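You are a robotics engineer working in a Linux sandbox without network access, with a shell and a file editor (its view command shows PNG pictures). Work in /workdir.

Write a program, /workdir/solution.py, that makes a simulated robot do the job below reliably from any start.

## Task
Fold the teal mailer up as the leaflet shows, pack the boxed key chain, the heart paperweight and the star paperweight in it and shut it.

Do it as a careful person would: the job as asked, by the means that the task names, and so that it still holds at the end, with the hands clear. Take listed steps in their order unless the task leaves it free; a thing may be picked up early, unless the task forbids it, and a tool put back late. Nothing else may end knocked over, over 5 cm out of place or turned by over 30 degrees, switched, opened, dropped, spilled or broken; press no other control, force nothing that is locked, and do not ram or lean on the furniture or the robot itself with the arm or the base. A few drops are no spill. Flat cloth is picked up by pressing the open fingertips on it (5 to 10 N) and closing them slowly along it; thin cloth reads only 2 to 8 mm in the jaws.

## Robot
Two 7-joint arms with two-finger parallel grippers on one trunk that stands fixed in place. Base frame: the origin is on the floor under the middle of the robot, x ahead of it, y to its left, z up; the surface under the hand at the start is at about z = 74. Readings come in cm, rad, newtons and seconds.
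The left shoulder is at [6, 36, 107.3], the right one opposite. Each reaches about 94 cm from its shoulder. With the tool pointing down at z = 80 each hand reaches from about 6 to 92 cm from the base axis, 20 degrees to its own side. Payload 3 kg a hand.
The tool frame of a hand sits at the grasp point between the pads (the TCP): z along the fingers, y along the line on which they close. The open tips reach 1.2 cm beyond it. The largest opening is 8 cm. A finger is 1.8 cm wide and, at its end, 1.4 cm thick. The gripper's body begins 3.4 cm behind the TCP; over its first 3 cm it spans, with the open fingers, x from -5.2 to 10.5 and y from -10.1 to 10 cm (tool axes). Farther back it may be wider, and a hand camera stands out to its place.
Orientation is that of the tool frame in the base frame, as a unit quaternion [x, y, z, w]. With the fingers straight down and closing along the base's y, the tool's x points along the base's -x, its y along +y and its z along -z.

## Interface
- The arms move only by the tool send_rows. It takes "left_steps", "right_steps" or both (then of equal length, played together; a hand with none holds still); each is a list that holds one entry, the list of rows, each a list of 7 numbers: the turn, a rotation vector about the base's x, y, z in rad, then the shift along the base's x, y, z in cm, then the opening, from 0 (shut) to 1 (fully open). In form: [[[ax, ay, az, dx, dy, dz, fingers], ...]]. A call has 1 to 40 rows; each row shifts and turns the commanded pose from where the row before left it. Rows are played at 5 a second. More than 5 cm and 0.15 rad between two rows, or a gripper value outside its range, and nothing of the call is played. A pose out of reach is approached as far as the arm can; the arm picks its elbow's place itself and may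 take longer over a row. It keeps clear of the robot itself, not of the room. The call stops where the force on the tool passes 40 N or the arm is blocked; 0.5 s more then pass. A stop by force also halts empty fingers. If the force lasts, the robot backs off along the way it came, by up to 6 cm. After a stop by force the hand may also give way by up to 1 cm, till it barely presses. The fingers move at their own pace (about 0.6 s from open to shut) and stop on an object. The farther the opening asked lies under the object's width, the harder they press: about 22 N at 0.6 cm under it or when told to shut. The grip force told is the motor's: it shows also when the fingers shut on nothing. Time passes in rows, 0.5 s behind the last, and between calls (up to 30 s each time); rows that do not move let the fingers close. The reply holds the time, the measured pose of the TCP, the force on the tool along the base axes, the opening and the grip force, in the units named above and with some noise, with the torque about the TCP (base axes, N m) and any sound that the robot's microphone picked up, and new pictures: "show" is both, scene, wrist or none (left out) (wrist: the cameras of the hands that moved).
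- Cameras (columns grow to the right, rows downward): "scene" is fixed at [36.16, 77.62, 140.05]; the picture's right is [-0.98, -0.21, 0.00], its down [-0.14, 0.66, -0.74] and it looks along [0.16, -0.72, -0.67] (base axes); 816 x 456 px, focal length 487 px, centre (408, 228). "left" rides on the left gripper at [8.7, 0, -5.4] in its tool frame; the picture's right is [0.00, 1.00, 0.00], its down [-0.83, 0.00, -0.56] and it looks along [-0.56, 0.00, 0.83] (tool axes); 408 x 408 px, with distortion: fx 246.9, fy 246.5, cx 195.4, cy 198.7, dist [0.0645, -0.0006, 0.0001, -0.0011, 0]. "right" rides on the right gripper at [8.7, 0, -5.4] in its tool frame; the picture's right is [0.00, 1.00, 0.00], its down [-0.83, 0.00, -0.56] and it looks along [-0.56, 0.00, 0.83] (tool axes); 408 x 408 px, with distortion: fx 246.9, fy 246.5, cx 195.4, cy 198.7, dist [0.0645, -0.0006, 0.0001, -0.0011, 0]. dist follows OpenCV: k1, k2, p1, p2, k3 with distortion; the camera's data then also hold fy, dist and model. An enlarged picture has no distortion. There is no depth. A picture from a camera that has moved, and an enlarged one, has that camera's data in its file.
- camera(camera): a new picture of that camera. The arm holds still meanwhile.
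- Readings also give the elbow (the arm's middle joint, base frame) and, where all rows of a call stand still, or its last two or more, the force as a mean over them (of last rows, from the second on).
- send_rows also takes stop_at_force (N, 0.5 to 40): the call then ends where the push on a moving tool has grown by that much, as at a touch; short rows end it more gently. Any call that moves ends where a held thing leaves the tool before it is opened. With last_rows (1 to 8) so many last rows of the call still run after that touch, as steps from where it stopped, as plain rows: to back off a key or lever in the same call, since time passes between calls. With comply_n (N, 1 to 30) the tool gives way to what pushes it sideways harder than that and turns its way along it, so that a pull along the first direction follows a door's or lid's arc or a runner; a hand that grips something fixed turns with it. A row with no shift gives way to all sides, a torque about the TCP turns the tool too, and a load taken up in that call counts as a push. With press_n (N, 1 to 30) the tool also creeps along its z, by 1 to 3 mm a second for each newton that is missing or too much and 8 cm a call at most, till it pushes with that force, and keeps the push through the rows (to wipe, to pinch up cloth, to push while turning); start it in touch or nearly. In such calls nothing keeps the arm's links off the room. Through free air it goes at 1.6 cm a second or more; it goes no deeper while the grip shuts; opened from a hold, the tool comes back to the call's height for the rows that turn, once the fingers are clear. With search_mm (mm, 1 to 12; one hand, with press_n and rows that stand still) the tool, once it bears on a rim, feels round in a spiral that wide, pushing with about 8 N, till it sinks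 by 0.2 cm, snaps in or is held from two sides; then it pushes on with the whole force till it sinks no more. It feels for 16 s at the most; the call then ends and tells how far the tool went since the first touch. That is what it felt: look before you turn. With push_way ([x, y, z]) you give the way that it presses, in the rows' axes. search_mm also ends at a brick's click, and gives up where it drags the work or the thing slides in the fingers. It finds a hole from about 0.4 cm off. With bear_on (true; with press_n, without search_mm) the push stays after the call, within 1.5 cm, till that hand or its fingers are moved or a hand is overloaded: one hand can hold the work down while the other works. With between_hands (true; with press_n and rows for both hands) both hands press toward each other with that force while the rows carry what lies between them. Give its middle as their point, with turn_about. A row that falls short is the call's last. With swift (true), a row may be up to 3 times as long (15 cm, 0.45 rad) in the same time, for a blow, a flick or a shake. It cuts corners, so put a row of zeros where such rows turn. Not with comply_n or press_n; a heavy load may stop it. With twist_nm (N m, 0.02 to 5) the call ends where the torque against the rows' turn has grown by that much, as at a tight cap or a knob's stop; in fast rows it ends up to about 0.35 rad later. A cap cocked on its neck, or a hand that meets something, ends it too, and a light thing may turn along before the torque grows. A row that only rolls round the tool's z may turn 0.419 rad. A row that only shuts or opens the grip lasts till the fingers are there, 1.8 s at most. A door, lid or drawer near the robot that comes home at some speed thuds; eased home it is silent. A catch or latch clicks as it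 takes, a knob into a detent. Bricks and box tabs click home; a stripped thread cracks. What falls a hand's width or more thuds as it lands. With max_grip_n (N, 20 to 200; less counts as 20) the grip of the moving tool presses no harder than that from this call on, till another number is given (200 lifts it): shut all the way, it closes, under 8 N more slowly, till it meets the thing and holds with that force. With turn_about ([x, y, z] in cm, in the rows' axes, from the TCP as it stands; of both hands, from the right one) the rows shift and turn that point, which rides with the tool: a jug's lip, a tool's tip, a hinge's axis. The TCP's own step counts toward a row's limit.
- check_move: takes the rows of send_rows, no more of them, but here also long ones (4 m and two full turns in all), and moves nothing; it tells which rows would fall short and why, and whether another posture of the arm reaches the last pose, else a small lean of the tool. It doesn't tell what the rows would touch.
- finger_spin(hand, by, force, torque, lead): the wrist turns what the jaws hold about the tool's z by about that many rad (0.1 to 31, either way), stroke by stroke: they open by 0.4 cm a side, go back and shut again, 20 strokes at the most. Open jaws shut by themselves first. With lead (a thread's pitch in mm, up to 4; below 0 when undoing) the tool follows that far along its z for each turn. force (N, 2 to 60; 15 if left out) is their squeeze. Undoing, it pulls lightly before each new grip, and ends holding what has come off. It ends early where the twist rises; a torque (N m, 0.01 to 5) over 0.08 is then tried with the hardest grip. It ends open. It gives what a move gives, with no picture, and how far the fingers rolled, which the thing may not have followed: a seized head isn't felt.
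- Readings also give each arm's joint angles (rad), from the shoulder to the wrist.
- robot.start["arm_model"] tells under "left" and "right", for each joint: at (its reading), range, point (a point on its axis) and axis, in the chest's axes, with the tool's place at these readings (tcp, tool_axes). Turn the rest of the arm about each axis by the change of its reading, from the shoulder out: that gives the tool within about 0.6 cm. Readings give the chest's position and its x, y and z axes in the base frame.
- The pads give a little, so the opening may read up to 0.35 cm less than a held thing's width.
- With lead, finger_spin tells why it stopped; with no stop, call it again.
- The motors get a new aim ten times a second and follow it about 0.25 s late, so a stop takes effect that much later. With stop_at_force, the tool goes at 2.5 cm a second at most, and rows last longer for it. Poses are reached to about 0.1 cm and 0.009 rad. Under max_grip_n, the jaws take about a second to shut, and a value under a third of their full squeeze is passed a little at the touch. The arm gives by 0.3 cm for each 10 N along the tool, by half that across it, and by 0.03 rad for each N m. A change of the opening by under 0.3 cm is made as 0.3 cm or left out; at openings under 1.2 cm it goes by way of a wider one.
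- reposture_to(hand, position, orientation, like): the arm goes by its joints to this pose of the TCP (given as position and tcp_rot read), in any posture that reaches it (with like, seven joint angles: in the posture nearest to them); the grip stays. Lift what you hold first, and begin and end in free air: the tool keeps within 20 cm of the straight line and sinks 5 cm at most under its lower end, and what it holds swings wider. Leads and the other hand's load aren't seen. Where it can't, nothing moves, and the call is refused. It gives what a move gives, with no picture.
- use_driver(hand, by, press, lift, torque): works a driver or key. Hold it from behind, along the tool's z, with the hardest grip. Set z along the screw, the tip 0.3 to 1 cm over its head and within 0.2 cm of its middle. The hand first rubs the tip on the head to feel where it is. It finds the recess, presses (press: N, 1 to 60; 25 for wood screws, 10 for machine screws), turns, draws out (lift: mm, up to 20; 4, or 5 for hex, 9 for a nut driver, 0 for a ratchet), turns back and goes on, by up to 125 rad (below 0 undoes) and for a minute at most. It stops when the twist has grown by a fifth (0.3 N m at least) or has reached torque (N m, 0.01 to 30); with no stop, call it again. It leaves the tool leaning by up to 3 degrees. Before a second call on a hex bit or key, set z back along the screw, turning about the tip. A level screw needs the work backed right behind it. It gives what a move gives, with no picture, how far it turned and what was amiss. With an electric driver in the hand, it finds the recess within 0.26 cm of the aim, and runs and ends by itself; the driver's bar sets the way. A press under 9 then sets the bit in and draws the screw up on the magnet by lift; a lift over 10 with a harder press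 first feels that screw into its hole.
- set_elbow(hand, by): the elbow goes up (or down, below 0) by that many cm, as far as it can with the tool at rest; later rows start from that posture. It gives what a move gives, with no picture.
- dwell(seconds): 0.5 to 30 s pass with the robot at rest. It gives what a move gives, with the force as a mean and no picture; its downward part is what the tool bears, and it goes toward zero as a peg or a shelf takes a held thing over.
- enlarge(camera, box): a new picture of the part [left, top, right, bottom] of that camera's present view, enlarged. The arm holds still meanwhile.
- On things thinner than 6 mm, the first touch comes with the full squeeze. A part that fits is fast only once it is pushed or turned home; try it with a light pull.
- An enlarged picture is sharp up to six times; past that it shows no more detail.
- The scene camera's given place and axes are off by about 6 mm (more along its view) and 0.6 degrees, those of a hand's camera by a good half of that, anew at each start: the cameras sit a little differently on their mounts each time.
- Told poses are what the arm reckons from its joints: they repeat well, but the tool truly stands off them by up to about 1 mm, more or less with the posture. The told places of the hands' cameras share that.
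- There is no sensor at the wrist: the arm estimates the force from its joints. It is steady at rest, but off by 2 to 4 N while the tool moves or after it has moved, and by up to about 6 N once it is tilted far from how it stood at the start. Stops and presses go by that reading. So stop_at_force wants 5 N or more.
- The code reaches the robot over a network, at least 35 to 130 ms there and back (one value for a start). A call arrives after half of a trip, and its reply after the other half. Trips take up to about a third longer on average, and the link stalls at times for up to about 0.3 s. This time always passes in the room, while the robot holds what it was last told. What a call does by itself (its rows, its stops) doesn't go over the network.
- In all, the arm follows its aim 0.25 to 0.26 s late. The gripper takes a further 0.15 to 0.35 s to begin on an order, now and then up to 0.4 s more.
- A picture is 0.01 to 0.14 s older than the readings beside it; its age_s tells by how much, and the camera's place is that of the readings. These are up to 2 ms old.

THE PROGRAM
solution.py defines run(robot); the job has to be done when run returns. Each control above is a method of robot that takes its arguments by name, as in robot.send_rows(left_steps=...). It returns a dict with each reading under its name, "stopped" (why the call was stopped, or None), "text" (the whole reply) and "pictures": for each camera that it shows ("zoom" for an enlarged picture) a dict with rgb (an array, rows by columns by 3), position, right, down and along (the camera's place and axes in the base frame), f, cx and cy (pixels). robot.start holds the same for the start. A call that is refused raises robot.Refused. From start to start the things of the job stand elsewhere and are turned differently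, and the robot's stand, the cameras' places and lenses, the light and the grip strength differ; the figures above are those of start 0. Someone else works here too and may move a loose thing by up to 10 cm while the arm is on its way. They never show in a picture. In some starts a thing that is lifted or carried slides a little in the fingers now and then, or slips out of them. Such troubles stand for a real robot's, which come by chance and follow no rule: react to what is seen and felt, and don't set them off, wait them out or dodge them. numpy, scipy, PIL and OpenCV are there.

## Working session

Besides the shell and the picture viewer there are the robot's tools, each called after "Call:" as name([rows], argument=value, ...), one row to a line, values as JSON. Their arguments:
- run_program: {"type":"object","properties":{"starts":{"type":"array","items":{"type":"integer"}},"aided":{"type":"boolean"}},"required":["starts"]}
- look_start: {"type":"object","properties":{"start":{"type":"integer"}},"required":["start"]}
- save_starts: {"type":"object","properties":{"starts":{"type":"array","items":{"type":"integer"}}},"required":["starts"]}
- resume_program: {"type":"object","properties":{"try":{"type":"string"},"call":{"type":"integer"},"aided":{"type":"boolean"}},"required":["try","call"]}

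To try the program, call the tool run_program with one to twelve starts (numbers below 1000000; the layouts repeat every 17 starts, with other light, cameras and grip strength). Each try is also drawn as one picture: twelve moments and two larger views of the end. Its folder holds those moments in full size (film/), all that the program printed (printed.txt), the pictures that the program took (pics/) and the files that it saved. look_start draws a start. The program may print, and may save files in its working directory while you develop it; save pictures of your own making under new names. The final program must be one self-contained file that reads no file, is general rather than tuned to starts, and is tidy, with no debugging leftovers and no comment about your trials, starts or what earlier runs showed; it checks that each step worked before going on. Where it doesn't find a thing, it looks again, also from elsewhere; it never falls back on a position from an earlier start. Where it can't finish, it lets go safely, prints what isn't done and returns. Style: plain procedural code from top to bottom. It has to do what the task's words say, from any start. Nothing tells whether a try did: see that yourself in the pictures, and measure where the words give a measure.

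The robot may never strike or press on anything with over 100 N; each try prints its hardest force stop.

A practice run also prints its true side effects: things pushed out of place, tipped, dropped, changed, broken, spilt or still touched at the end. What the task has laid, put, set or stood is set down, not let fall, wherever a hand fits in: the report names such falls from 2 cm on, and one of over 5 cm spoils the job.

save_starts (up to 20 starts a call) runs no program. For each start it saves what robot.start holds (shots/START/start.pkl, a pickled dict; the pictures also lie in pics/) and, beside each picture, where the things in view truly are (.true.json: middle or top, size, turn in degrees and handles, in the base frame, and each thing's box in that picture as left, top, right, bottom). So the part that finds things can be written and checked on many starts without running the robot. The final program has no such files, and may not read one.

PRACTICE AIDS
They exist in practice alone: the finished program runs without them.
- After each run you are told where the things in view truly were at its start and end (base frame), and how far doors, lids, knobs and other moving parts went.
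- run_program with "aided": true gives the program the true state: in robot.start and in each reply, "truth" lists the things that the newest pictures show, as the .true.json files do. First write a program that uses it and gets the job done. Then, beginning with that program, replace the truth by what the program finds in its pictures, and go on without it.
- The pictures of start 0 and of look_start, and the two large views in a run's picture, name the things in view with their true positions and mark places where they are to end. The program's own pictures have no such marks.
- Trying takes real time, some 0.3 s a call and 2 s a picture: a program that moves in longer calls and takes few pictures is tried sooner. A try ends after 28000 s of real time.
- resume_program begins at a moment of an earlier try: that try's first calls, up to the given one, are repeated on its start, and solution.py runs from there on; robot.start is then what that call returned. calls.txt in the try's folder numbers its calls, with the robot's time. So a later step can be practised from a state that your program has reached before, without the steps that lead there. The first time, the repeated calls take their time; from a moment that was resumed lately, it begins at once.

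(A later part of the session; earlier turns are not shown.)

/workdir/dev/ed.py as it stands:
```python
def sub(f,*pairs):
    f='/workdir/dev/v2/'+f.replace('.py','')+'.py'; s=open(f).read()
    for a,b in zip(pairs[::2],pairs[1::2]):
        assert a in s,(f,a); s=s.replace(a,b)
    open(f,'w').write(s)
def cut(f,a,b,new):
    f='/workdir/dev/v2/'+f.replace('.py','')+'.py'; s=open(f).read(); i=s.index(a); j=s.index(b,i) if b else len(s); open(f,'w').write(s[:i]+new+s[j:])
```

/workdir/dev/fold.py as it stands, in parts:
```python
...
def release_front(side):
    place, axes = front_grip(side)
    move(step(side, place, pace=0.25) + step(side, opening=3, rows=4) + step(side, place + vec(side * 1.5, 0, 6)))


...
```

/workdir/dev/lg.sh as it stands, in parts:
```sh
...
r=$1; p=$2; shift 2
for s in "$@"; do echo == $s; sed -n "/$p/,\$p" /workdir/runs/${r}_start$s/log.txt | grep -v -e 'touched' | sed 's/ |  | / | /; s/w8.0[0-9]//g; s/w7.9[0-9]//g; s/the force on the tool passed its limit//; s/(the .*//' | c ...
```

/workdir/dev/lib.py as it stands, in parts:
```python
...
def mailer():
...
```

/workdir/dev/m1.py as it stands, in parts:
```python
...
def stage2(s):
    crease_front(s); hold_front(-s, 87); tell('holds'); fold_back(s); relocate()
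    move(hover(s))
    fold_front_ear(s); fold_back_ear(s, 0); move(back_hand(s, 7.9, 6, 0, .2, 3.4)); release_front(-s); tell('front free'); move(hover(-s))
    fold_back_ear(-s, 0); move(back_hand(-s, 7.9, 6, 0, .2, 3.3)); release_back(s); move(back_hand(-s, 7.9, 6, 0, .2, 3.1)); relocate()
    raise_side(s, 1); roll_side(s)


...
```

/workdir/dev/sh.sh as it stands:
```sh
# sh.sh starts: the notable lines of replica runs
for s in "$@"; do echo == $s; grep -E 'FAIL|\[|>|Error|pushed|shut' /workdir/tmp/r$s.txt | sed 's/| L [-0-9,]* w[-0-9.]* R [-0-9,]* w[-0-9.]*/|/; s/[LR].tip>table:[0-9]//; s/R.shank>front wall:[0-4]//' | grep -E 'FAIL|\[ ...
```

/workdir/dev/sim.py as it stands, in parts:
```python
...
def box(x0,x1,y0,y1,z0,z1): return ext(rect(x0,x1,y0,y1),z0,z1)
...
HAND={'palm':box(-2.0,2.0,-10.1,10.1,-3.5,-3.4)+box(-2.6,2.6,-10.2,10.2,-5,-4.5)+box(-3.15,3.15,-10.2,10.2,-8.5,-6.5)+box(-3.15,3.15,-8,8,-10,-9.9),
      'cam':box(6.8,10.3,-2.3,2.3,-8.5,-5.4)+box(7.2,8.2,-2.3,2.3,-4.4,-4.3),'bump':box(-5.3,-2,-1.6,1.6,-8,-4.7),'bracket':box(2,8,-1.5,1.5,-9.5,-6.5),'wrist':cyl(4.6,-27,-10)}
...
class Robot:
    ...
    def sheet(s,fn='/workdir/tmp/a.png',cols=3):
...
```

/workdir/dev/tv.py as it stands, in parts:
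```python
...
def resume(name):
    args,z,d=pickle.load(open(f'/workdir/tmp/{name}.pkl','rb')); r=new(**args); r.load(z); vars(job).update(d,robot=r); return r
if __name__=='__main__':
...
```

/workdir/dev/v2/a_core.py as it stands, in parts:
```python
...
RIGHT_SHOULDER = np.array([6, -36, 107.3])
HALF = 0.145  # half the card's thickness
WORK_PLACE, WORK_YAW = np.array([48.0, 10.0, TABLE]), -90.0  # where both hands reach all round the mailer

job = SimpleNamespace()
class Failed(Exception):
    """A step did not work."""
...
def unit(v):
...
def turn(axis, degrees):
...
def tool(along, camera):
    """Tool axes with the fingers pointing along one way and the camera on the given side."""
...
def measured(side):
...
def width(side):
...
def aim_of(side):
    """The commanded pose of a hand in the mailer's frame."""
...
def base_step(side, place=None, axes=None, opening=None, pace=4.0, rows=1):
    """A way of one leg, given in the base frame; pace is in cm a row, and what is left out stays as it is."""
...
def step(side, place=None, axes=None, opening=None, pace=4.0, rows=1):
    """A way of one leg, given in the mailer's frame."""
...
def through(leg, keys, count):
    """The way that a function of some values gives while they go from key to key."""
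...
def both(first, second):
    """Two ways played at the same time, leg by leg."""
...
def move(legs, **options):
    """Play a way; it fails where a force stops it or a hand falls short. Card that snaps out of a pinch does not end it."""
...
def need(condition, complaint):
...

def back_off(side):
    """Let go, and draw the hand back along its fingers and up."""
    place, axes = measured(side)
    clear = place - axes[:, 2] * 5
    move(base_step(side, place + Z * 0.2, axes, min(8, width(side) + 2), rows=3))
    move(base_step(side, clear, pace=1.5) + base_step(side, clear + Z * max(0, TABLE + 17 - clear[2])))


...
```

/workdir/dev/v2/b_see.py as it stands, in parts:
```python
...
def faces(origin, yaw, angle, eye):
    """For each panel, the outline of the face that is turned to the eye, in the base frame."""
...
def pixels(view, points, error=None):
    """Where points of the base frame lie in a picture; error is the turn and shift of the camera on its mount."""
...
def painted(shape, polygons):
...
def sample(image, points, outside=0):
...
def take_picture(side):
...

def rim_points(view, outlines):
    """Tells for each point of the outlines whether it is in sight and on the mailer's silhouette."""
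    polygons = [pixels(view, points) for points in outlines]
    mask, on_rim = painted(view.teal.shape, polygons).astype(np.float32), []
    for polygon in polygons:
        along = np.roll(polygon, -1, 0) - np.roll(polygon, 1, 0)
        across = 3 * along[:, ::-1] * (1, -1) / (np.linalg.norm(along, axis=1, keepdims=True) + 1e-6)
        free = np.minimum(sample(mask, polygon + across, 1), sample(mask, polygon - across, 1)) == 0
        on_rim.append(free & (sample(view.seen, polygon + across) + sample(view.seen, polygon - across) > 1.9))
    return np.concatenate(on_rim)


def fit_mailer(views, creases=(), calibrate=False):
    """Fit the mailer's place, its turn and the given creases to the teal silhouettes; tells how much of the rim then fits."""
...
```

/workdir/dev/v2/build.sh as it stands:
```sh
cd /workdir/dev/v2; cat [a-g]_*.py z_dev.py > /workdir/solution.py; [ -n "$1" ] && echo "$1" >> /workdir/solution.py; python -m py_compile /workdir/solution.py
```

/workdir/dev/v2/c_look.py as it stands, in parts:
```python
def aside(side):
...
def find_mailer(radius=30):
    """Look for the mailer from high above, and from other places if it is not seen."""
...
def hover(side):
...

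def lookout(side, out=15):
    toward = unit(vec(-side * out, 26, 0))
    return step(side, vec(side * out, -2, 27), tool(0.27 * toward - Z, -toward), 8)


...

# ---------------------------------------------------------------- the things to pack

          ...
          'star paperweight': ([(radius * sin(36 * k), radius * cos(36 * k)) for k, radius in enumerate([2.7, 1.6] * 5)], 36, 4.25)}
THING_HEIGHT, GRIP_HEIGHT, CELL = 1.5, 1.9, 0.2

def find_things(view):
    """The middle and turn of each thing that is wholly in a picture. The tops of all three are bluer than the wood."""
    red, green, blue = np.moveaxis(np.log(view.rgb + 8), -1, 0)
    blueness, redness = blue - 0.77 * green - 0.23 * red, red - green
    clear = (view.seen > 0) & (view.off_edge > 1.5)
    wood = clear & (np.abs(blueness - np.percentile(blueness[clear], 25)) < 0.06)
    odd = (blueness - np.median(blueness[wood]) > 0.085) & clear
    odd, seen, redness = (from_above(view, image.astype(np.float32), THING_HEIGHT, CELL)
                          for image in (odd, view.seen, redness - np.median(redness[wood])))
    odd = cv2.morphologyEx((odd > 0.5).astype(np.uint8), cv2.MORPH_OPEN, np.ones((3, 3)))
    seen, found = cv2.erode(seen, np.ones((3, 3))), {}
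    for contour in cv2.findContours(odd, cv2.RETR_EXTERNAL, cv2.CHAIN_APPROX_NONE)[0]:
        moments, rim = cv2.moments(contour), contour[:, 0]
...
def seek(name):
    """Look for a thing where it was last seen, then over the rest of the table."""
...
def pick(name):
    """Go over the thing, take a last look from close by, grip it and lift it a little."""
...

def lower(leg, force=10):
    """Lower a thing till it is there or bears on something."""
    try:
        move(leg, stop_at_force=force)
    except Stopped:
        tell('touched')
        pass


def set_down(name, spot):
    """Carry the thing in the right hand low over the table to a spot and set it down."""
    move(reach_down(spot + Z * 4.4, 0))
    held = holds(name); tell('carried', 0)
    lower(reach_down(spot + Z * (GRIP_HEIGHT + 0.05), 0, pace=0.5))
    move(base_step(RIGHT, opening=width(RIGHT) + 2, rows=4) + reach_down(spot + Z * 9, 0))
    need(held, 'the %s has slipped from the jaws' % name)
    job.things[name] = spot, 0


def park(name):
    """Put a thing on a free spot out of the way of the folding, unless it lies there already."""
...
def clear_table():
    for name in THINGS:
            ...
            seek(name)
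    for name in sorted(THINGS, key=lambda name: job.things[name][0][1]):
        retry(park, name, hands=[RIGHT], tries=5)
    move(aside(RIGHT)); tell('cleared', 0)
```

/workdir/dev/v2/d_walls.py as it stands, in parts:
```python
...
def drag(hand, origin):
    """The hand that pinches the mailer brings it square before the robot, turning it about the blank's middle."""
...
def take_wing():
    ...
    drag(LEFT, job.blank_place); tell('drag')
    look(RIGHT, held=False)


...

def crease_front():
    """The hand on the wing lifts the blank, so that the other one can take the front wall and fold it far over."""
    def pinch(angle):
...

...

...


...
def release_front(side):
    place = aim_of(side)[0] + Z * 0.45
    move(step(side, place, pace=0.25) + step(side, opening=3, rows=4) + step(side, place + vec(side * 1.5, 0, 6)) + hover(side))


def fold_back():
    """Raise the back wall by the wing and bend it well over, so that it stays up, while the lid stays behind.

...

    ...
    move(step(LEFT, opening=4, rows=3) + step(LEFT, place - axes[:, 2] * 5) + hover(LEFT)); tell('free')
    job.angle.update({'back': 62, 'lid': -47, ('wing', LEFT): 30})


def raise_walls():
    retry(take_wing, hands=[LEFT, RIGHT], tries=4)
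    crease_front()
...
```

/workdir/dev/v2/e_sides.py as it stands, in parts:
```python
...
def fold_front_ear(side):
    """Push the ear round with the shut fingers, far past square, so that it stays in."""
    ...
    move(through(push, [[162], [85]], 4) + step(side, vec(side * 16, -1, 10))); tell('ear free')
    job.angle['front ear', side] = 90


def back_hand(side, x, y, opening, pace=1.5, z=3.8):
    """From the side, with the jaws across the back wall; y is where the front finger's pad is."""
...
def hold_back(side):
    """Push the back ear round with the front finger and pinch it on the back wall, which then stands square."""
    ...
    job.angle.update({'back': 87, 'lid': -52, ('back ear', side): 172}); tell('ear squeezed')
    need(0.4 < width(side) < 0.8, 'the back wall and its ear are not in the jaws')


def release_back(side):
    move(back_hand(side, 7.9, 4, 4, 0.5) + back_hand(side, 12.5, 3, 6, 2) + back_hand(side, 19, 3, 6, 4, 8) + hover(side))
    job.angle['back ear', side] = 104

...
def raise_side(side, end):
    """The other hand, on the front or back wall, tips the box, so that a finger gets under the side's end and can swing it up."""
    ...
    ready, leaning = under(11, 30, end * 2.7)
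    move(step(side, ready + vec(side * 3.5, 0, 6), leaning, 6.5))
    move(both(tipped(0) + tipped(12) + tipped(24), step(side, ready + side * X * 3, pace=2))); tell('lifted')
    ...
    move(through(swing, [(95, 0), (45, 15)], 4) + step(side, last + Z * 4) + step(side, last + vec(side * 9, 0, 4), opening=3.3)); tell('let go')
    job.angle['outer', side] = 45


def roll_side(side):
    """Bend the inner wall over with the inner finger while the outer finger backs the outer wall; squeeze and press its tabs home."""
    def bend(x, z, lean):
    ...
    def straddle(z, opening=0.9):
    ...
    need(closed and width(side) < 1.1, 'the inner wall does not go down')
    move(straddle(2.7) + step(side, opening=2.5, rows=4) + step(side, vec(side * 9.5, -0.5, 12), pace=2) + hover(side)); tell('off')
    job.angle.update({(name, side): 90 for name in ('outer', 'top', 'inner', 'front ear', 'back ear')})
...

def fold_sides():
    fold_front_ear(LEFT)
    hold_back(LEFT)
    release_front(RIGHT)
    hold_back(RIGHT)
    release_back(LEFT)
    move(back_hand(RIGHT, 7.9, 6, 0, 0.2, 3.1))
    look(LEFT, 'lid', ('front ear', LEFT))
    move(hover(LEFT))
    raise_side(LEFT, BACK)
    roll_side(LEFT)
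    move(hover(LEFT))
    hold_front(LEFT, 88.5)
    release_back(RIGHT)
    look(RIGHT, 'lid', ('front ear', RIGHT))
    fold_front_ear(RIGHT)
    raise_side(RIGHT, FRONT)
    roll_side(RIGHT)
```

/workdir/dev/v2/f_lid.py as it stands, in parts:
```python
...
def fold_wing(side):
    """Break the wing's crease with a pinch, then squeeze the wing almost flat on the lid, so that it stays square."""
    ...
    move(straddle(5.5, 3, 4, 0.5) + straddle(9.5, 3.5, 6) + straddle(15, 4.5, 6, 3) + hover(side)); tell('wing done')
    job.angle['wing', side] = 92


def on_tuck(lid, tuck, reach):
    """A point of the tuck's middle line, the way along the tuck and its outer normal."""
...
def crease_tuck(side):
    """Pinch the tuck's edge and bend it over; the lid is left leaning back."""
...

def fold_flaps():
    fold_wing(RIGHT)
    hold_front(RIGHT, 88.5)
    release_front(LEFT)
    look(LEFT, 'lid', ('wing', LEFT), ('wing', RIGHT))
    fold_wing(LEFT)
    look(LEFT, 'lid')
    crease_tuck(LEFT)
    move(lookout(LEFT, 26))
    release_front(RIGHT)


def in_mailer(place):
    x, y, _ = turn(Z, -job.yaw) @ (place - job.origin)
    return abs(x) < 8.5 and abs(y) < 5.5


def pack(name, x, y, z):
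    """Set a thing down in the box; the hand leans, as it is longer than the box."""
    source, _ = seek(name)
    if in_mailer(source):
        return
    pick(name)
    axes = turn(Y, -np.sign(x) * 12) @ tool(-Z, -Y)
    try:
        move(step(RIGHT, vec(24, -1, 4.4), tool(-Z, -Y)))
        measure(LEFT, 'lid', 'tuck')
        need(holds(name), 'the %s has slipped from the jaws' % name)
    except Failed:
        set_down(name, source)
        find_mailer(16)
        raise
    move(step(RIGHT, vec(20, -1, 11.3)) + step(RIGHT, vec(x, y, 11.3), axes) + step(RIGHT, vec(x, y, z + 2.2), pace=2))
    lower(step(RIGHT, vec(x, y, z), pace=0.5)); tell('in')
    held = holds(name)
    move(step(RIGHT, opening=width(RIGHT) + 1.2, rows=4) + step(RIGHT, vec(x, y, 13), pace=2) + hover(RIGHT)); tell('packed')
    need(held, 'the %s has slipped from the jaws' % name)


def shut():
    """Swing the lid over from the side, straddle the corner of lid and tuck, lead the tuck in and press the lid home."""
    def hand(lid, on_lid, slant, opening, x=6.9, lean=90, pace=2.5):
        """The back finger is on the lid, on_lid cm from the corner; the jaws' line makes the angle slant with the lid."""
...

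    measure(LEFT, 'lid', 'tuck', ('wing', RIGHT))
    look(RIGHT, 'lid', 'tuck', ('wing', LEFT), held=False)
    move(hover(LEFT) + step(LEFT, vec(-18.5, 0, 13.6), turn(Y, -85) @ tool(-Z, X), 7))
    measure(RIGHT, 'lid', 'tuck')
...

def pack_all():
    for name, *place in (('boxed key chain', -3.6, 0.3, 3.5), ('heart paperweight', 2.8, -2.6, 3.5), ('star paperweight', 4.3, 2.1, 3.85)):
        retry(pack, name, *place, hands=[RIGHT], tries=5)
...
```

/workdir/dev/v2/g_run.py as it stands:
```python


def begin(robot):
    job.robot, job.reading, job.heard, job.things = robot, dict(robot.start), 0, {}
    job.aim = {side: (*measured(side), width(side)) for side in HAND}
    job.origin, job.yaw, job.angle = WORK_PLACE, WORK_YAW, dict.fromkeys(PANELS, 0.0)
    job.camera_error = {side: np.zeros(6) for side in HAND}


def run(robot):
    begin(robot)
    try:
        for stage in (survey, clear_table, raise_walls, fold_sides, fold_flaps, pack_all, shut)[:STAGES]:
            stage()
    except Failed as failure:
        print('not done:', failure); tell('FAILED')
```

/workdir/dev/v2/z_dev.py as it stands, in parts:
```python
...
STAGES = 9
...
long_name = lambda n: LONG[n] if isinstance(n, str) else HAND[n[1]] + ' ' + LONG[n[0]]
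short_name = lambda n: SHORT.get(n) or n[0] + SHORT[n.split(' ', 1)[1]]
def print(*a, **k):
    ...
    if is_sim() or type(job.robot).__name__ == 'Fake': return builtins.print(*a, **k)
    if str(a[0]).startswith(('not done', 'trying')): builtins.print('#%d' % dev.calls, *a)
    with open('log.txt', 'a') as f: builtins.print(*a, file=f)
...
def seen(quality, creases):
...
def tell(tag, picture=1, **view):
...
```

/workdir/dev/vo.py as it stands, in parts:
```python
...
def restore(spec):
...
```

```bash
cd /workdir/dev; cat > vf.py <<'E'
"""vf.py 'creases' RUN:view ...: refit saved views and draw the fit"""
from vo import *
import cv2
ims=[]
for spec in sys.argv[2:]:
    v=restore(spec); cr=eval(sys.argv[1]); q=fit_mailer([v],cr); seen(q,cr)
    im=cv2.resize(np.clip(v.rgb*1.5,0,255).astype(np.uint8)[...,::-1],None,fx=2,fy=2); im[cv2.resize(v.seen,None,fx=2,fy=2)<.5]//=2
    o=faces(job.origin,job.yaw,job.angle,v.eye); rim=rim_points(v,o); p=pixels(v,np.vstack(o)); gap=sample(v.off_edge,p,9)
    for a,b,c in zip(p,rim,gap):
        if b: cv2.circle(im,tuple(int(x) for x in a*2+.5),3,(0,255,0) if abs(c)<1.4 else (0,0,255),-1)
    ims.append(im)
vs.sheet(ims,min(3,len(ims)),480)
E
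python vf.py "('lid','tuck')" 055_18:7 055_18:10 055_18:18
```

```text
  v0 q0.98  lid-54/? tuck63/?
  v0 q0.81  lid-50/-56 tuck68/?
  v0 q0.82  lid-54/-59 tuck67/63
```

View /workdir/tmp/a.png

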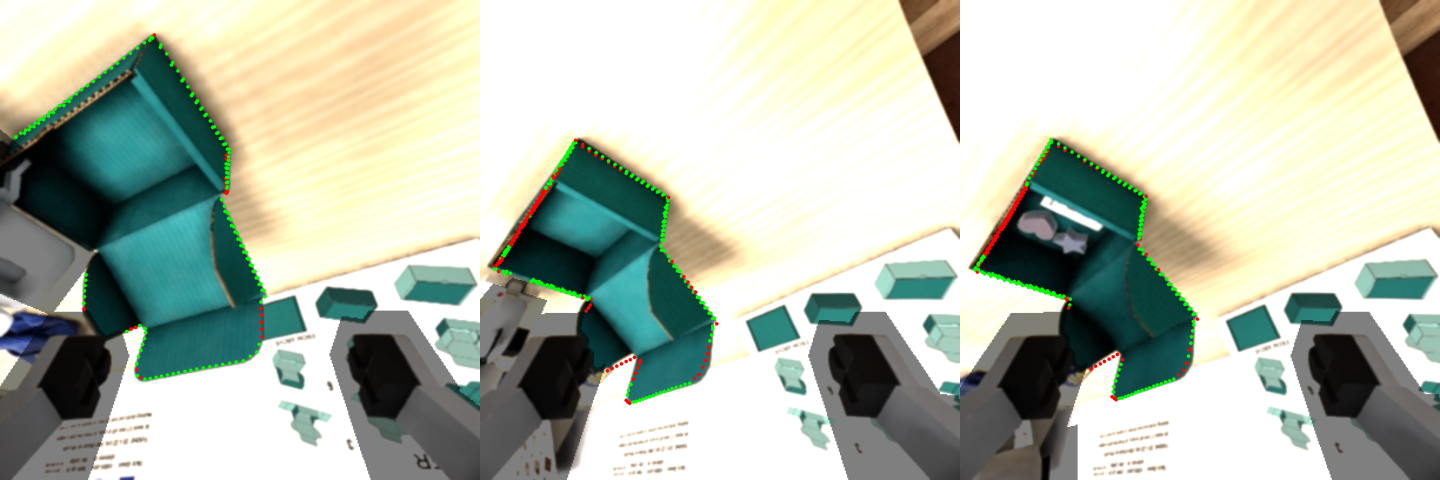

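```bash
cd /workdir/dev; python - <<'E'
from vo import *
import cv2
v=restore('055_18:17'); find_things(v)
red, green, blue = np.moveaxis(np.log(v.rgb + 8), -1, 0)
blueness = blue - 0.77 * green - 0.23 * red
clear = (v.seen > 0) & (v.off_edge > 1.5)
wood = clear & (np.abs(blueness - np.percentile(blueness[clear], 25)) < 0.06)
odd = (blueness - np.median(blueness[wood]) > 0.085) & clear
im=np.clip(v.rgb*1.5,0,255).astype(np.uint8)[...,::-1].copy()
vs.sheet([im,np.dstack([odd*255,v.teal*120,clear*80]).astype(np.uint8)],2,400)
E
```

```text
  v0 box 0.85 e0.2,0.1 -4; hea 0.84 e0.1,-0.4 5
```

View /workdir/tmp/a.png

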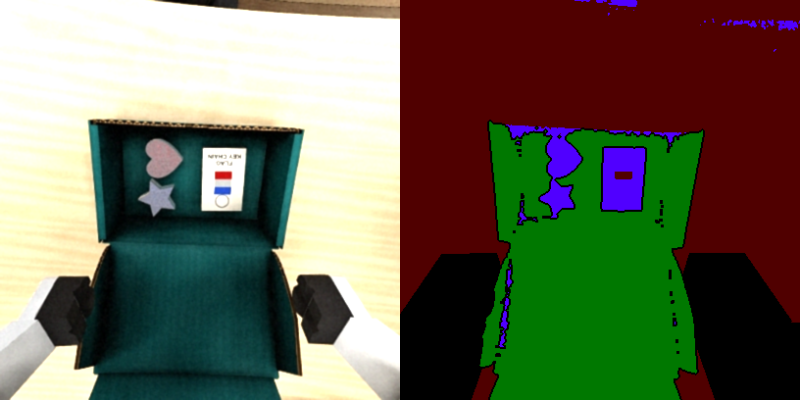

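```bash
cd /workdir/dev; python - <<'E'
from ed import *
sub('c_look',"(view.off_edge > 1.5)","(view.off_edge > 0)")
E
python - <<'E' | cut -c1-130
from vo import *
v=restore('055_18:17'); find_things(v)
import io,contextlib,re,glob
E=[]
for d in sorted(glob.glob('/workdir/runs/05[1245]_start*')):
    run=d.split('/')[-1].replace('_start','_')
    for l in open(d+'/log.txt'):
        m=re.match(r'  v(\d+) ((?:box|hea|sta).*)?$',l.rstrip('\n'))
        if not m: continue
        v=restore('%s:%s'%(run,m.group(1))); o=io.StringIO()
        with contextlib.redirect_stdout(o): find_things(v)
        old=set(re.findall('box|hea|sta',l)); new=set(re.findall('box|hea|sta',o.getvalue()))
        if old!=new: print(run,l.strip(),'=>',o.getvalue().strip())
        E+=[list(map(float,x)) for x in re.findall(r'(0\.\d\d) e(\S+),(\S+) (-?\d+)',o.getvalue())]
E=np.abs(E); print(len(E),E.mean(0),E.max(0),E.min(0))
E
```

```text
  v0 box 0.95 e0.2,0.1 -1
055_18 v17 box 0.85 e0.2,0.1 -4; hea 0.84 e0.1,-0.4 5 => v0 box 0.95 e0.2,0.1 -1
262 [0.89118321 0.13854962 0.1721374  2.86641221] [ 0.97  0.6   0.6  63.  ] [0.74 0.   0.   0.  ]
```

```bash
cd /workdir/dev; cp -r v2 ../tmp/v2_ctx9; python - <<'E'
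from ed import *
sub('c_look',"(view.off_edge > 0)","(view.off_edge > 1.5)")
# core: lower, back_off
cut('c_look',"def lower(leg","def set_down","")
cut('a_core',"def back_off(side)",None,'''def lower(leg, force=10):
    """Lower a thing till it is there or bears on something."""
    try:
        move(leg, stop_at_force=force)
    except Stopped:
        pass


def back_off(side):
    """Set down what is carried, let go, and draw the hand back along its fingers and up."""
    job.holders.discard(side)
    place, axes = measured(side)
    if width(side) > max(3, job.aim[side][2] + 0.8):
        lower(base_step(side, vec(*place[:2], TABLE + GRIP_HEIGHT), axes, pace=0.5))
        place, axes = measured(side)
    clear = place - axes[:, 2] * 5
    move(base_step(side, place + Z * 0.2, axes, min(8, width(side) + 2), rows=3))
    move(base_step(side, clear, pace=1.5) + base_step(side, clear + Z * max(0, TABLE + 17 - clear[2])))
''')
sub('a_core',"HALF = 0.145  # half the card's thickness\n","HALF = 0.145  # half the card's thickness\nGRIP_HEIGHT = 1.9  # of the grasp point over what a thing lies on\n")
sub('c_look',"THING_HEIGHT, GRIP_HEIGHT, CELL = 1.5, 1.9, 0.2","THING_HEIGHT, CELL = 1.5, 0.2")
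sub('b_see',"def rim_points(",'''def scan_crease(view, name):
    """Try a crease at all its angles; one that covers clearly more teal than the expected one is taken. Tells whether there was one."""
    def cover(angle):
        outlines = faces(job.origin, job.yaw, {**job.angle, name: angle}, view.eye)
        return (painted(view.teal.shape, [pixels(view, points) for points in outlines]) * view.vote).sum()

    best = max(range(-70 if name in ('lid', ('front ear', LEFT), ('front ear', RIGHT)) else 0, 111, 10), key=cover)
    square_cm = (view.focal[0] / np.linalg.norm(view.eye - job.origin)) ** 2
    gain = (cover(best) - cover(job.angle[name])) / square_cm  # dev
    if gain > 2: print('    scan', name, best, 'gain %.1f' % gain)  # dev
    better = cover(best) - cover(job.angle[name]) > 5 * square_cm
    if better:
        job.angle[name] = best
    return better


def rim_points(''')
cut('c_look',"def lookout(side","# ---------------------------------------------------------------- the things",'''def lookout(side, out=15, front=2):
    """The hand's camera over a front corner of the mailer."""
    toward = unit(vec(-side * out, 26 - front, 0))
    return step(side, vec(side * out, -front, 27), tool(0.27 * toward - Z, -toward), 8)


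def measure(side, *creases):
    """Take a picture and fit the mailer to it. A held mailer can only have slid along the wall that is pinched."""
    origin, yaw = job.origin, job.yaw
    view = take_picture(side)
    quality = fit_mailer([view], creases)
    if any([scan_crease(view, name) for name in creases]):
        quality = fit_mailer([view], creases)
    seen(quality, creases)  # dev
    shift, turned = turn(Z, -yaw) @ (job.origin - origin), job.yaw - yaw
    if job.holders:
        job.origin, job.yaw = origin + turn(Z, yaw) @ X * shift[0], yaw
    need(quality > 0.5, 'the mailer is not as expected')
    need(not job.holders or abs(shift[1]) < 1.5 and abs(turned) < 6, 'the mailer has slipped in the hand that holds it')
    return view


def look(side, *creases, out=15):
    move(lookout(side, out))
    return measure(side, *creases)


def retry(action, hands, *creases, tries=3):
    """Do a step. Where it fails, the hands that work back off, the other one takes up its hold again,
    and after a new look at the given creases the step starts anew."""
    for _ in range(tries - 1):
        holds = {side: job.aim[side] for side in HAND if side not in hands}
        try:
            return action()
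        except Failed as failure:
            print('Trying again, as %s.' % failure); tell('RETRY')
            for side in hands:
                back_off(side)
            for side, aim in holds.items():
                move(base_step(side, *aim, pace=0.5))
            if creases:
                look(hands[0], *creases)
    return action()


''')
sub('c_look',"retry(park, name, hands=[RIGHT], tries=5)","retry(lambda: park(name), [RIGHT], tries=5)")
sub('z_dev',"('not done', 'trying')","('not done', 'Trying', 'Stopped')")
sub('d_walls',"look(RIGHT, held=False)","look(RIGHT)","retry(take_wing, hands=[LEFT, RIGHT], tries=4)","retry(take_wing, [LEFT, RIGHT], tries=4)")
cut('d_walls',"def crease_front():","def fold_back",'''def front_pinch(angle):
    out = vec(0, -cos(angle), sin(angle))
    return vec(-2.8, -6.15, HALF) + out * 6.5, tool(-out - X * 0.25 * (angle - 52) / 70, X)


def take_front():
    """The hand on the wing lifts the blank, so that the other one gets a finger under the front wall."""
    place, axes = aim_of(LEFT)
    along, under = vec(0, -cos(52), sin(52)), vec(0, -sin(52), -cos(52))
    ready = vec(-2.8, -13.5, 3.6) - along - under * 1.9
    move(both(step(LEFT, place + Z * 3.4, turn(X, -5) @ axes, pace=1), step(RIGHT, ready + vec(0, -3.5, 5), front_pinch(52)[1], 4)))
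    move(step(RIGHT, ready - Y * 3, pace=2) + step(RIGHT, ready, pace=1) + step(LEFT, place, axes, pace=1)); tell('lowered')
    move(step(RIGHT, ready - under * 0.5 + Y * 0.7, opening=0, rows=4) + step(RIGHT, *front_pinch(52), pace=0.7)); tell('pinched')
    need(width(RIGHT) > 0.12, 'the front wall is not in the jaws')


def crease_front():
    """Turn the front wall over, then press it almost flat on the base for a while, so that it stands by itself."""
    def press(angle, lean=0):
        edge = vec(-2.8, -6.15, HALF) + turn(X, -angle) @ vec(0, -5.5, -HALF)
        return step(RIGHT, edge + turn(X, -lean) @ vec(0, 1.5, 1.38), turn(X, -lean) @ tool(-Z - X * 0.25, X), 3, pace=1)

    move(through(lambda angle: step(RIGHT, *front_pinch(angle)), [[52], [122]], 8))
    move(press(122, 32) + step(RIGHT, rows=2) + through(press, [(122, 32), (140, 0)], 5))
    for angle in (146, 152, 157, 162, 166):
        move(press(angle))
    move(step(RIGHT, rows=30)); tell('held')
    move(through(press, [[166], [88]], 8) + step(RIGHT, vec(0, -5, 12)))
    job.angle.update({'front': 90, ('front ear', LEFT): -32, ('front ear', RIGHT): -32})
    look(RIGHT)


def hold_front(side, wall=88.5, out=6.4):
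    """Pinch the front wall, out cm from its middle, and press the mailer on the table."""
    def pinch():
        place = vec(side * out, -6.15 - 6.3 * cos(wall), 6.5)
        axes = turn(X, 90 - wall) @ turn(Y, side * (16.4 + 1.5 * out)) @ tool(-Z, side * X)
        move(step(side, place + vec(side * 2, 0, 6), axes, 5) + step(side, place, pace=2) + step(side, opening=0, rows=4)
             + step(side, place - Z * 0.45, pace=0.25)); tell('holds')
        need(0.12 < width(side) < 0.5, 'the front wall is not in the jaws')

    retry(pinch, [side], 'front')
    job.angle['front'] = wall
    job.holders.add(side)


def release_front(side):
    place = aim_of(side)[0] + Z * 0.45
    job.holders.discard(side)
    move(step(side, place, pace=0.25) + step(side, opening=3, rows=4) + step(side, place + vec(side * 1.5, 0, 6)))


def bring_to_work_place():
    """The right hand drags the mailer by the middle of its front wall."""
    move(step(RIGHT, aim_of(RIGHT)[0] + Z * 0.45, pace=0.3))
    drag(RIGHT, WORK_PLACE)
    job.holders.discard(RIGHT)
    move(step(RIGHT, opening=3, rows=4) + step(RIGHT, aim_of(RIGHT)[0] + Z * 4))


''')
sub('d_walls',"step(side, place + vec(side * 1.5, 0, 6)))","step(side, place + vec(side * 1.5, 0, 6)) + hover(side))")
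cut('d_walls',"    crease_front()\n",None,'''    retry(take_front, [RIGHT], 'front')
    crease_front()
    hold_front(RIGHT, 87, -3)
    fold_back()
    look(LEFT, 'back', 'lid', ('wing', LEFT), out=23)
    need(job.angle['back'] > 50, 'the back wall does not stay up')
    bring_to_work_place()
    hold_front(RIGHT, 87)
    look(LEFT, 'back', 'lid', out=18)
''')
sub('d_walls',"('wing', LEFT): 30}","('wing', LEFT): 15}")
sub('e_sides',"    job.angle['front ear', side] = 90\n","""    job.angle['front ear', side] = 90
    look(side, ('front ear', side), out=18)
    need(job.angle['front ear', side] > 55, 'the front ear does not stay in')
""",
"""    need(0.4 < width(side) < 0.8, 'the back wall and its ear are not in the jaws')
""","""    need(0.4 < width(side) < 0.8, 'the back wall and its ear are not in the jaws')
    job.holders.add(side)
""",
"""def release_back(side):
""","""def release_back(side):
    job.holders.discard(side)
""",
"""    job.angle['outer', side] = 45
""","""    job.angle['outer', side] = 45
    look(side, ('outer', side), out=22)
    need(job.angle['outer', side] > 30, 'the side wall does not stay raised')
    move(step(side, last + vec(side * 9, 0, 7), tool(-Z, -Y), 3.3))
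""",
"""    move(straddle(2.7) + step(side, opening=2.5, rows=4) + step(side, vec(side * 9.5, -0.5, 12), pace=2) + hover(side)); tell('off')""",
"""    move(step(side, opening=2, rows=4) + step(side, aim_of(side)[0] - Z * 0.4, pace=0.2) + step(side, rows=3)); tell('home')
    move(step(side, vec(side * 9.5, -0.5, 12), pace=2) + hover(side)); tell('off')""")
cut('e_sides',"def fold_sides",None,'''def fold_sides():
    retry(lambda: fold_front_ear(LEFT), [LEFT], ('front ear', LEFT))
    retry(lambda: hold_back(LEFT), [LEFT], 'back', 'lid')
    release_front(RIGHT)
    retry(lambda: hold_back(RIGHT), [RIGHT], 'lid')
    release_back(LEFT)
    move(back_hand(RIGHT, 7.9, 6, 0, 0.2, 3.1))
    look(LEFT, 'lid')
    retry(lambda: raise_side(LEFT, BACK), [LEFT], ('outer', LEFT))
    roll_side(LEFT)
    move(hover(LEFT))
    hold_front(LEFT)
    release_back(RIGHT)
    look(RIGHT, 'lid', ('front ear', RIGHT))
    retry(lambda: fold_front_ear(RIGHT), [RIGHT], ('front ear', RIGHT))
    retry(lambda: raise_side(RIGHT, FRONT), [RIGHT], ('outer', RIGHT))
    roll_side(RIGHT)
''')
sub('e_sides',"    move(step(side, ready + vec(side * 3.5, 0, 6), leaning, 6.5))","    move(hover(side) + step(side, ready + vec(side * 3.5, 0, 6), leaning, 6.5))")
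sub('f_lid',"""    job.angle['wing', side] = 92
""","""    job.angle['wing', side] = 92
    look(side, 'lid', ('wing', side), out=18)
    need(job.angle['wing', side] > 78, 'the wing does not stay square')
""")
cut('f_lid',"def fold_flaps","def shut",'''def fold_flaps():
    retry(lambda: fold_wing(RIGHT), [RIGHT], 'lid', ('wing', RIGHT))
    move(hover(RIGHT))
    hold_front(RIGHT)
    release_front(LEFT)
    look(LEFT, 'lid', ('wing', LEFT))
    retry(lambda: fold_wing(LEFT), [LEFT], 'lid', ('wing', LEFT))
    retry(lambda: crease_tuck(LEFT), [LEFT], 'lid', 'tuck')
    move(lookout(LEFT, 26, 10))
    release_front(RIGHT)


# ---------------------------------------------------------------- packing and shutting

def relocate():
    """See where the mailer stands, and bring it back if it has been moved away."""
    move(lookout(LEFT, 26, 10))
    try:
        measure(LEFT, 'lid', 'tuck')
    except Failed:
        job.origin, job.yaw = WORK_PLACE, WORK_YAW
        job.angle.update({'lid': -55, 'tuck': 64})
        move(aside(RIGHT))
        find_mailer(16)
        move(lookout(LEFT, 26, 10))
        measure(LEFT, 'lid', 'tuck')
    if np.linalg.norm(job.origin - WORK_PLACE) > 3 or abs(job.yaw - WORK_YAW) > 8:
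        move(hover(RIGHT))
        hold_front(RIGHT, out=2)
        bring_to_work_place()
        move(lookout(LEFT, 26, 10) + hover(RIGHT))
        measure(LEFT, 'lid', 'tuck')


def floor_cover():
    """How many square cm of the box's floor are covered, as seen from above; the things are redder than the card."""
    move(step(RIGHT, vec(0, -1, 24), tool(-Z - 0.3 * Y, -Y), 8))
    view = take_picture(RIGHT)
    floor = np.stack(np.meshgrid(np.arange(-8.4, 8.5, CELL), np.arange(-5.4, 5.5, CELL), THING_HEIGHT), -1).reshape(-1, 3)
    red = view.rgb[..., 0]
    covered = (view.teal == 0) & (red > 0.2 * np.median(red[view.teal == 0]))
    return sample(covered.astype(float), pixels(view, job.origin + floor @ turn(Z, job.yaw).T)).sum() * CELL ** 2


def put_in(name, x, y, z):
    """Set a thing down in the box; the hand leans, as it is longer than the box."""
    source, _ = seek(name)
    pick(name)
    try:
        move(step(RIGHT, vec(24, -1, 4.4), tool(-Z, -Y)))
        need(holds(name), 'the %s has slipped from the jaws' % name)
        measure(LEFT, 'lid', 'tuck')
        need(np.linalg.norm(job.origin - WORK_PLACE) < 4, 'the mailer has been moved')
    except Failed:
        set_down(name, source)
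        raise
    move(step(RIGHT, vec(20, -1, 11.3)) + step(RIGHT, vec(x, y, 11.3), turn(Y, -np.sign(x) * 12) @ tool(-Z, -Y))
         + step(RIGHT, vec(x, y, z + 2.2), pace=2))
    lower(step(RIGHT, vec(x, y, z), pace=0.5)); tell('in')
    move(step(RIGHT, opening=width(RIGHT) + 1.2, rows=4) + step(RIGHT, vec(x, y, 13), pace=2) + hover(RIGHT)); tell('packed')


def pack(name, place):
    """Put a thing in the box, again and again till it is seen there."""
    for _ in range(5):
        try:
            put_in(name, *place)
        except Failed as failure:
            print('Trying again, as %s.' % failure); tell('RETRY')
            back_off(RIGHT)
        relocate()
        before, job.covered = job.covered, floor_cover()
        print('    covered %.1f' % job.covered)  # dev
        if job.covered > before + 5:
            return
    raise Failed('the %s could not be put in the mailer' % name)


def pack_all():
    relocate()
    job.covered = floor_cover()
    print('    covered %.1f' % job.covered)  # dev
    pack('boxed key chain', (-3.6, 0.3, 3.5))
    pack('heart paperweight', (2.8, -2.6, 3.5))
    pack('star paperweight', (4.3, 2.1, 3.85))


''')
sub('f_lid',"def shut():","def swing_lid():","    measure(LEFT, 'lid', 'tuck', ('wing', RIGHT))\n    look(RIGHT, 'lid', 'tuck', ('wing', LEFT), held=False)\n","    relocate()\n    look(RIGHT, 'lid', 'tuck')\n")
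cut('f_lid',"def pack_all():\n    for name",None,'''def shut():
    retry(swing_lid, [RIGHT, LEFT], 'lid', 'tuck')
''')
open('v2/g_run.py','w').write('''

# ---------------------------------------------------------------- the job

STEPS = ((survey, 'find the mailer'), (clear_table, 'make room for it'), (raise_walls, 'raise the front and back wall'),
         (fold_sides, 'fold the ears and side walls'), (fold_flaps, 'fold the wings and tuck'),
         (pack_all, 'pack the things'), (shut, 'shut the lid'))


def begin(robot):
    job.robot, job.reading, job.heard, job.things, job.holders = robot, dict(robot.start), 0, {}, set()
    job.aim = {side: (*measured(side), width(side)) for side in HAND}
    job.origin, job.yaw, job.angle = WORK_PLACE, WORK_YAW, dict.fromkeys(PANELS, 0.0)
    job.camera_error = {side: np.zeros(6) for side in HAND}


def let_go():
    for side in (RIGHT, LEFT):
        try:
            back_off(side)
        except (Failed, job.robot.Refused):
            print('The %s hand could not be drawn clear.' % HAND[side])


def run(robot):
    begin(robot)
    for number, (stage, _) in enumerate(STEPS[:STAGES]):
        try:
            stage()
        except (Failed, robot.Refused) as failure:
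            print('Stopped, as %s. Not done: %s.' % (failure, '; '.join(what for _, what in STEPS[number:]))); tell('FAILED')
            let_go()
            return
    print('The mailer is folded, packed and shut.')
''')
for f in ('tv.py',):
    s=open(f).read().replace("vars(job).update(d,robot=r); return r","job.holders=set(); vars(job).update(d,robot=r); return r"); open(f,'w').write(s)
E
sh v2/build.sh; grep -n 'held=' v2/*.py; cat > vc.py <<'E'
"""scan_crease on saved real views: as logged, and with wrong expectations"""
from vo import *
import re,glob,io,contextlib
N={'F':'front','B':'back','lid':'lid','tuck':'tuck'}
for s,c in ((LEFT,'l'),(RIGHT,'r')): N.update({c+'w':('wing',s),c+'o':('outer',s),c+'fe':('front ear',s)})
for d in sorted(sum((glob.glob('/workdir/runs/'+a) for a in sys.argv[1:]),[])):
    run=d.split('/')[-1].replace('_start','_')
    for l in open(d+'/log.txt'):
        m=re.match(r'  v(\d+) q',l); cr=[N[n] for n in re.findall(r' ([a-zA-Z]+)-?\d+/',l)]
        if not m or not cr: continue
        v=restore('%s:%s'%(run,m.group(1))); fit_mailer([v],cr); keep_=dict(job.angle); o=io.StringIO(); out=[]
        with contextlib.redirect_stdout(o):
            for n in cr: scan_crease(v,n); job.angle=dict(keep_)
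        if o.getvalue(): print(run,l.strip(),'=>',o.getvalue().strip())
        if run.startswith('055'):
            for n in cr:
                for dlt in (-45,45):
                    job.angle=dict(keep_); job.angle[n]+=dlt
                    with contextlib.redirect_stdout(io.StringIO()): b=scan_crease(v,n)
                    out.append('%s%s %.0f>%s'%(short_name(long_name(n)),'+-'[dlt<0],keep_[n],job.angle[n] if b else 'no'))
            print('   ',m.group(1),', '.join(out))
E
python vc.py '054*' '055*' | cut -c1-170; (GRIP=11 OMP_NUM_THREADS=1 timeout 900 python tv.py 5 0 6 > ../tmp/r5.txt 2>&1 &)
```

```text
    1 lid- -52>-50, lid+ -52>-50, lfe- 90>no, lfe+ 90>no
    2 lo- 91>110, lo+ 91>no, lid- -51>-50, lid+ -51>-50, lw- 9>10, lw+ 9>10
    3 lid- -51>-50, lid+ -51>-50, rfe- -25>0, rfe+ -25>no
    4 ro- 91>110, ro+ 91>no, lid- -51>-50, lid+ -51>-50, rw- -5>0, rw+ -5>0
    5 lid- -50>-50, lid+ -50>-50, lw- 4>no, lw+ 4>0, rw- 89>no, rw+ 89>90
    6 lid- -52>-50, lid+ -52>-50
    7 lid- -54>-50, lid+ -54>-50, tuck- 63>60, tuck+ 63>60
    10 lid- -50>-50, lid+ -50>-50, tuck- 68>70, tuck+ 68>70
    13 lid- -49>-50, lid+ -49>-50, tuck- 70>70, tuck+ 70>70
    16 lid- -48>-50, lid+ -48>-50, tuck- 70>70, tuck+ 70>70
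055_18 v18 q0.79 d -0.3,-0.4,0.1 -2/0 lid-53/-59 tuck68/63 rw97/95 => scan ('wing', 1) 30 gain 2.5
    18 lid- -53>-50, lid+ -53>-50, tuck- 68>70, tuck+ 68>70, rw- 97>no, rw+ 97>30
    19 lid- -56>-60, lid+ -56>-60, tuck- 65>60, tuck+ 65>60, lw- 91>90, lw+ 91>90
    20 lid- -56>-60, lid+ -56>-60, tuck- 65>70, tuck+ 65>70
    21 lid- 91>100, lid+ 91>100, tuck- 90>no, tuck+ 90>no
```

```bash
cd /workdir/dev; python - <<'E'
from ed import *
sub('b_see',"range(-70 if name in ('lid', ('front ear', LEFT), ('front ear', RIGHT)) else 0, 111, 10)","range(-70, 111, 10)")
E
python vc.py '054*' '055*' | grep scan | cut -c1-170; while pgrep -f 'tv.py 5' >/dev/null; do sleep 5; done; grep -v -e '^  v0 [bhs]' ../tmp/r5.txt | sed 's/| L [-0-9,]* w[-0-9.]* R [-0-9,]* w[-0-9.]*/|/; s/[LR].[a-z]*>[lr] lid wing:[0-9]*//g' | sed -n '/ear in/,$p' | grep -E '  v0|\[|FAIL|RETRY|Try|cover|home|shut|Error|scan' | cut -c1-140
```

```text
055_18 v18 q0.79 d -0.3,-0.4,0.1 -2/0 lid-53/-59 tuck68/63 rw97/95 => scan ('wing', 1) 30 gain 2.5
#106 186 ear in: d 0.1,0.1,0.2 -0/0 | B67 lid-55 lfe160 lw24 | L.shank>l front ear:1 [l q4 0.2]
  v0 q0.77 d 0.3,-0.0,0.2 -0/0 lfe90/94
  v0 q0.96 d 0.2,-0.1,0.2 -0/0 lid-65/-62
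  v0 q0.77 d 0.3,-0.0,0.2 -0/1 lo48/48
#141 271 home: d -0.1,0.1,0.3 -0/1 |  |   L.palm>l wall top:13
  v0 q0.96 d 0.0,-0.1,0.3 -1/1 lo90/90 lid-57/-56 lw21/22
  v0 q0.98 d -0.2,-0.0,0.2 0/0 lid-58/-56 rfe-36/-29
  v0 q1.00 d -0.2,-0.0,0.2 0/0 rfe90/94
  v0 q0.91 d -0.3,-0.0,0.1 -0/0 ro49/48
#167 329 leant: d -0.3,0.1,0.1 1/0 | rt90 ri73 | [arms 2.6]
#168 332 squeezed: d -0.0,0.0,0.2 -0/0 | ro90 rt78 ri102 | R.shank>r outer wall:4 [arms 2.7]
#173 342 home: d -0.1,0.0,0.1 -0/0 |  | R.palm>r wall top:10
  v0 q1.00 d -0.1,-0.1,0.1 0/0 ro91/90 lid-59/-56 rw5/2
  v0 q1.00 d -0.1,-0.1,0.1 0/0 lid-61/-58 rw110/89
  v0 q0.92 d 0.0,-0.1,0.2 -0/0 lid-60/-57 lw23/22
  v0 q0.93 d 0.0,-0.1,0.1 -0/0 lid-61/-57 lw106/93
  v0 q0.93 d 0.0,-0.0,0.1 -0/0 lid-58/-55 tuck61/67
  v0 q0.96 d 0.0,-0.0,0.1 0/0 lid-59/-55 tuck58/66
    covered 0.0
#216 456 gripped: d 0.0,-0.0,0.1 0/0 | tuck65 | [l q4 0.9]
  v0 q0.95 d 0.1,-0.0,0.1 0/0 lid-59/-55 tuck58/65
#221 464 in: d 0.1,-0.0,0.1 0/0 |  | [l q4 0.9]
#222 468 packed: d 0.1,-0.0,0.1 0/0 |  | [l q4 0.9]
  v0 q0.95 d 0.0,-0.0,0.1 0/0 lid-60/-55 tuck56/64
    covered 44.3
#233 480 gripped: d 0.0,-0.0,0.1 0/0 |  | [l q4 1.0]
  v0 q0.95 d 0.0,-0.0,0.1 0/0 lid-60/-56 tuck57/64
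#238 488 in: d 0.0,-0.0,0.1 0/0 |  | [l q4 1.0]
#239 492 packed: d 0.0,-0.0,0.1 0/0 |  | [l q4 1.0]
  v0 q0.96 d 0.0,-0.0,0.1 0/0 lid-60/-56 tuck57/64
    covered 59.4
#250 503 gripped: d 0.0,-0.0,0.1 0/0 |  | [l q4 1.0]
  v0 q0.95 d 0.0,-0.0,0.1 0/0 lid-60/-56 tuck57/64
#255 510 in: d 0.0,-0.0,0.1 0/0 |  | [l q4 1.0]
#256 513 packed: d 0.0,-0.0,0.1 0/0 |  | [l q4 1.0]
  v0 q0.96 d 0.0,-0.0,0.1 0/0 lid-60/-56 tuck57/64
    covered 69.8
  v0 q0.95 d 0.0,-0.1,0.1 0/0 lid-60/-56 tuck58/64
  v0 q0.96 d -0.1,-0.0,0.1 -0/0 lid-59/-56 tuck58/64
  v0 q0.96 d -0.1,0.0,0.1 0/0 lid-59/-56 tuck58/64
#267 526 holds: d -0.1,0.0,0.1 0/0 |  | [l q4 1.0]
#276 560 shut: d -0.0,-7.4,0.1 -20/0 | B84 lid6 rw73 | 
    scan lid 0 gain 197.9
  v0 q0.90 d -0.0,0.0,0.1 1/0 lid0/6 tuck111/65
Trying again, as the lid does not stay shut.
#278 564 RETRY: d -0.0,0.0,0.1 1/0 |  | 
  v0 q0.97 d -0.1,-0.0,0.1 -0/0 lid1/7 tuck111/65
  v0 q0.96 d 0.1,-0.1,0.1 0/0 lid1/8 tuck112/65
Trying again, as the front wall is not in the jaws.
#288 581 RETRY: d -4.8,-0.5,0.1 9/0 |  | 
  v0 q0.86 d -0.2,-0.0,0.1 -0/0 F98/86
Trying again, as force 40 N in row 13.
#294 590 RETRY: d -2.9,2.3,0.1 16/0 | F88 lid11 tuck72 rw83 |  R.palm>tuck flap:0
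  v0 q0.91 d -0.0,0.1,0.1 0/0 F103/88
Trying again, as force 40 N in row 13.
#300 600 RETRY: d -4.2,2.0,0.1 15/0 | lid13 rw80 | R.palm>tuck flap:1
  v0 q0.94 d -0.1,0.0,0.1 -0/0 lid5/11 tuck118/68
  v0 q0.96 d 0.0,-0.1,0.1 1/0 lid5/11 tuck111/68
#310 616 holds: d -5.1,-0.5,0.1 9/0 | F84 lid6 tuck66 rw119 |  [l q4 0.0] [l SHORT -1.6]
Trying again, as the front wall is not in the jaws.
#310 616 RETRY: d -5.1,-0.5,0.1 9/0 |  | 
  v0 q0.75 d -0.1,-0.0,0.1 -0/0 F78/86
Trying again, as force 40 N in row 13.
#316 625 RETRY: d -3.8,2.2,0.1 17/0 | F88 lid13 tuck72 rw83 |  [l q4 0.0]
    scan front 90 gain 11.6
  v0 q0.95 d -0.1,0.0,0.1 -0/0 F88/88
#322 636 holds: d -6.1,2.7,0.1 15/0 | tuck69 rw84 | R.palm>tuck flap:3  [l q4 0.0] [l SHORT -1.6]
FAILED the front wall is not in the jaws
```

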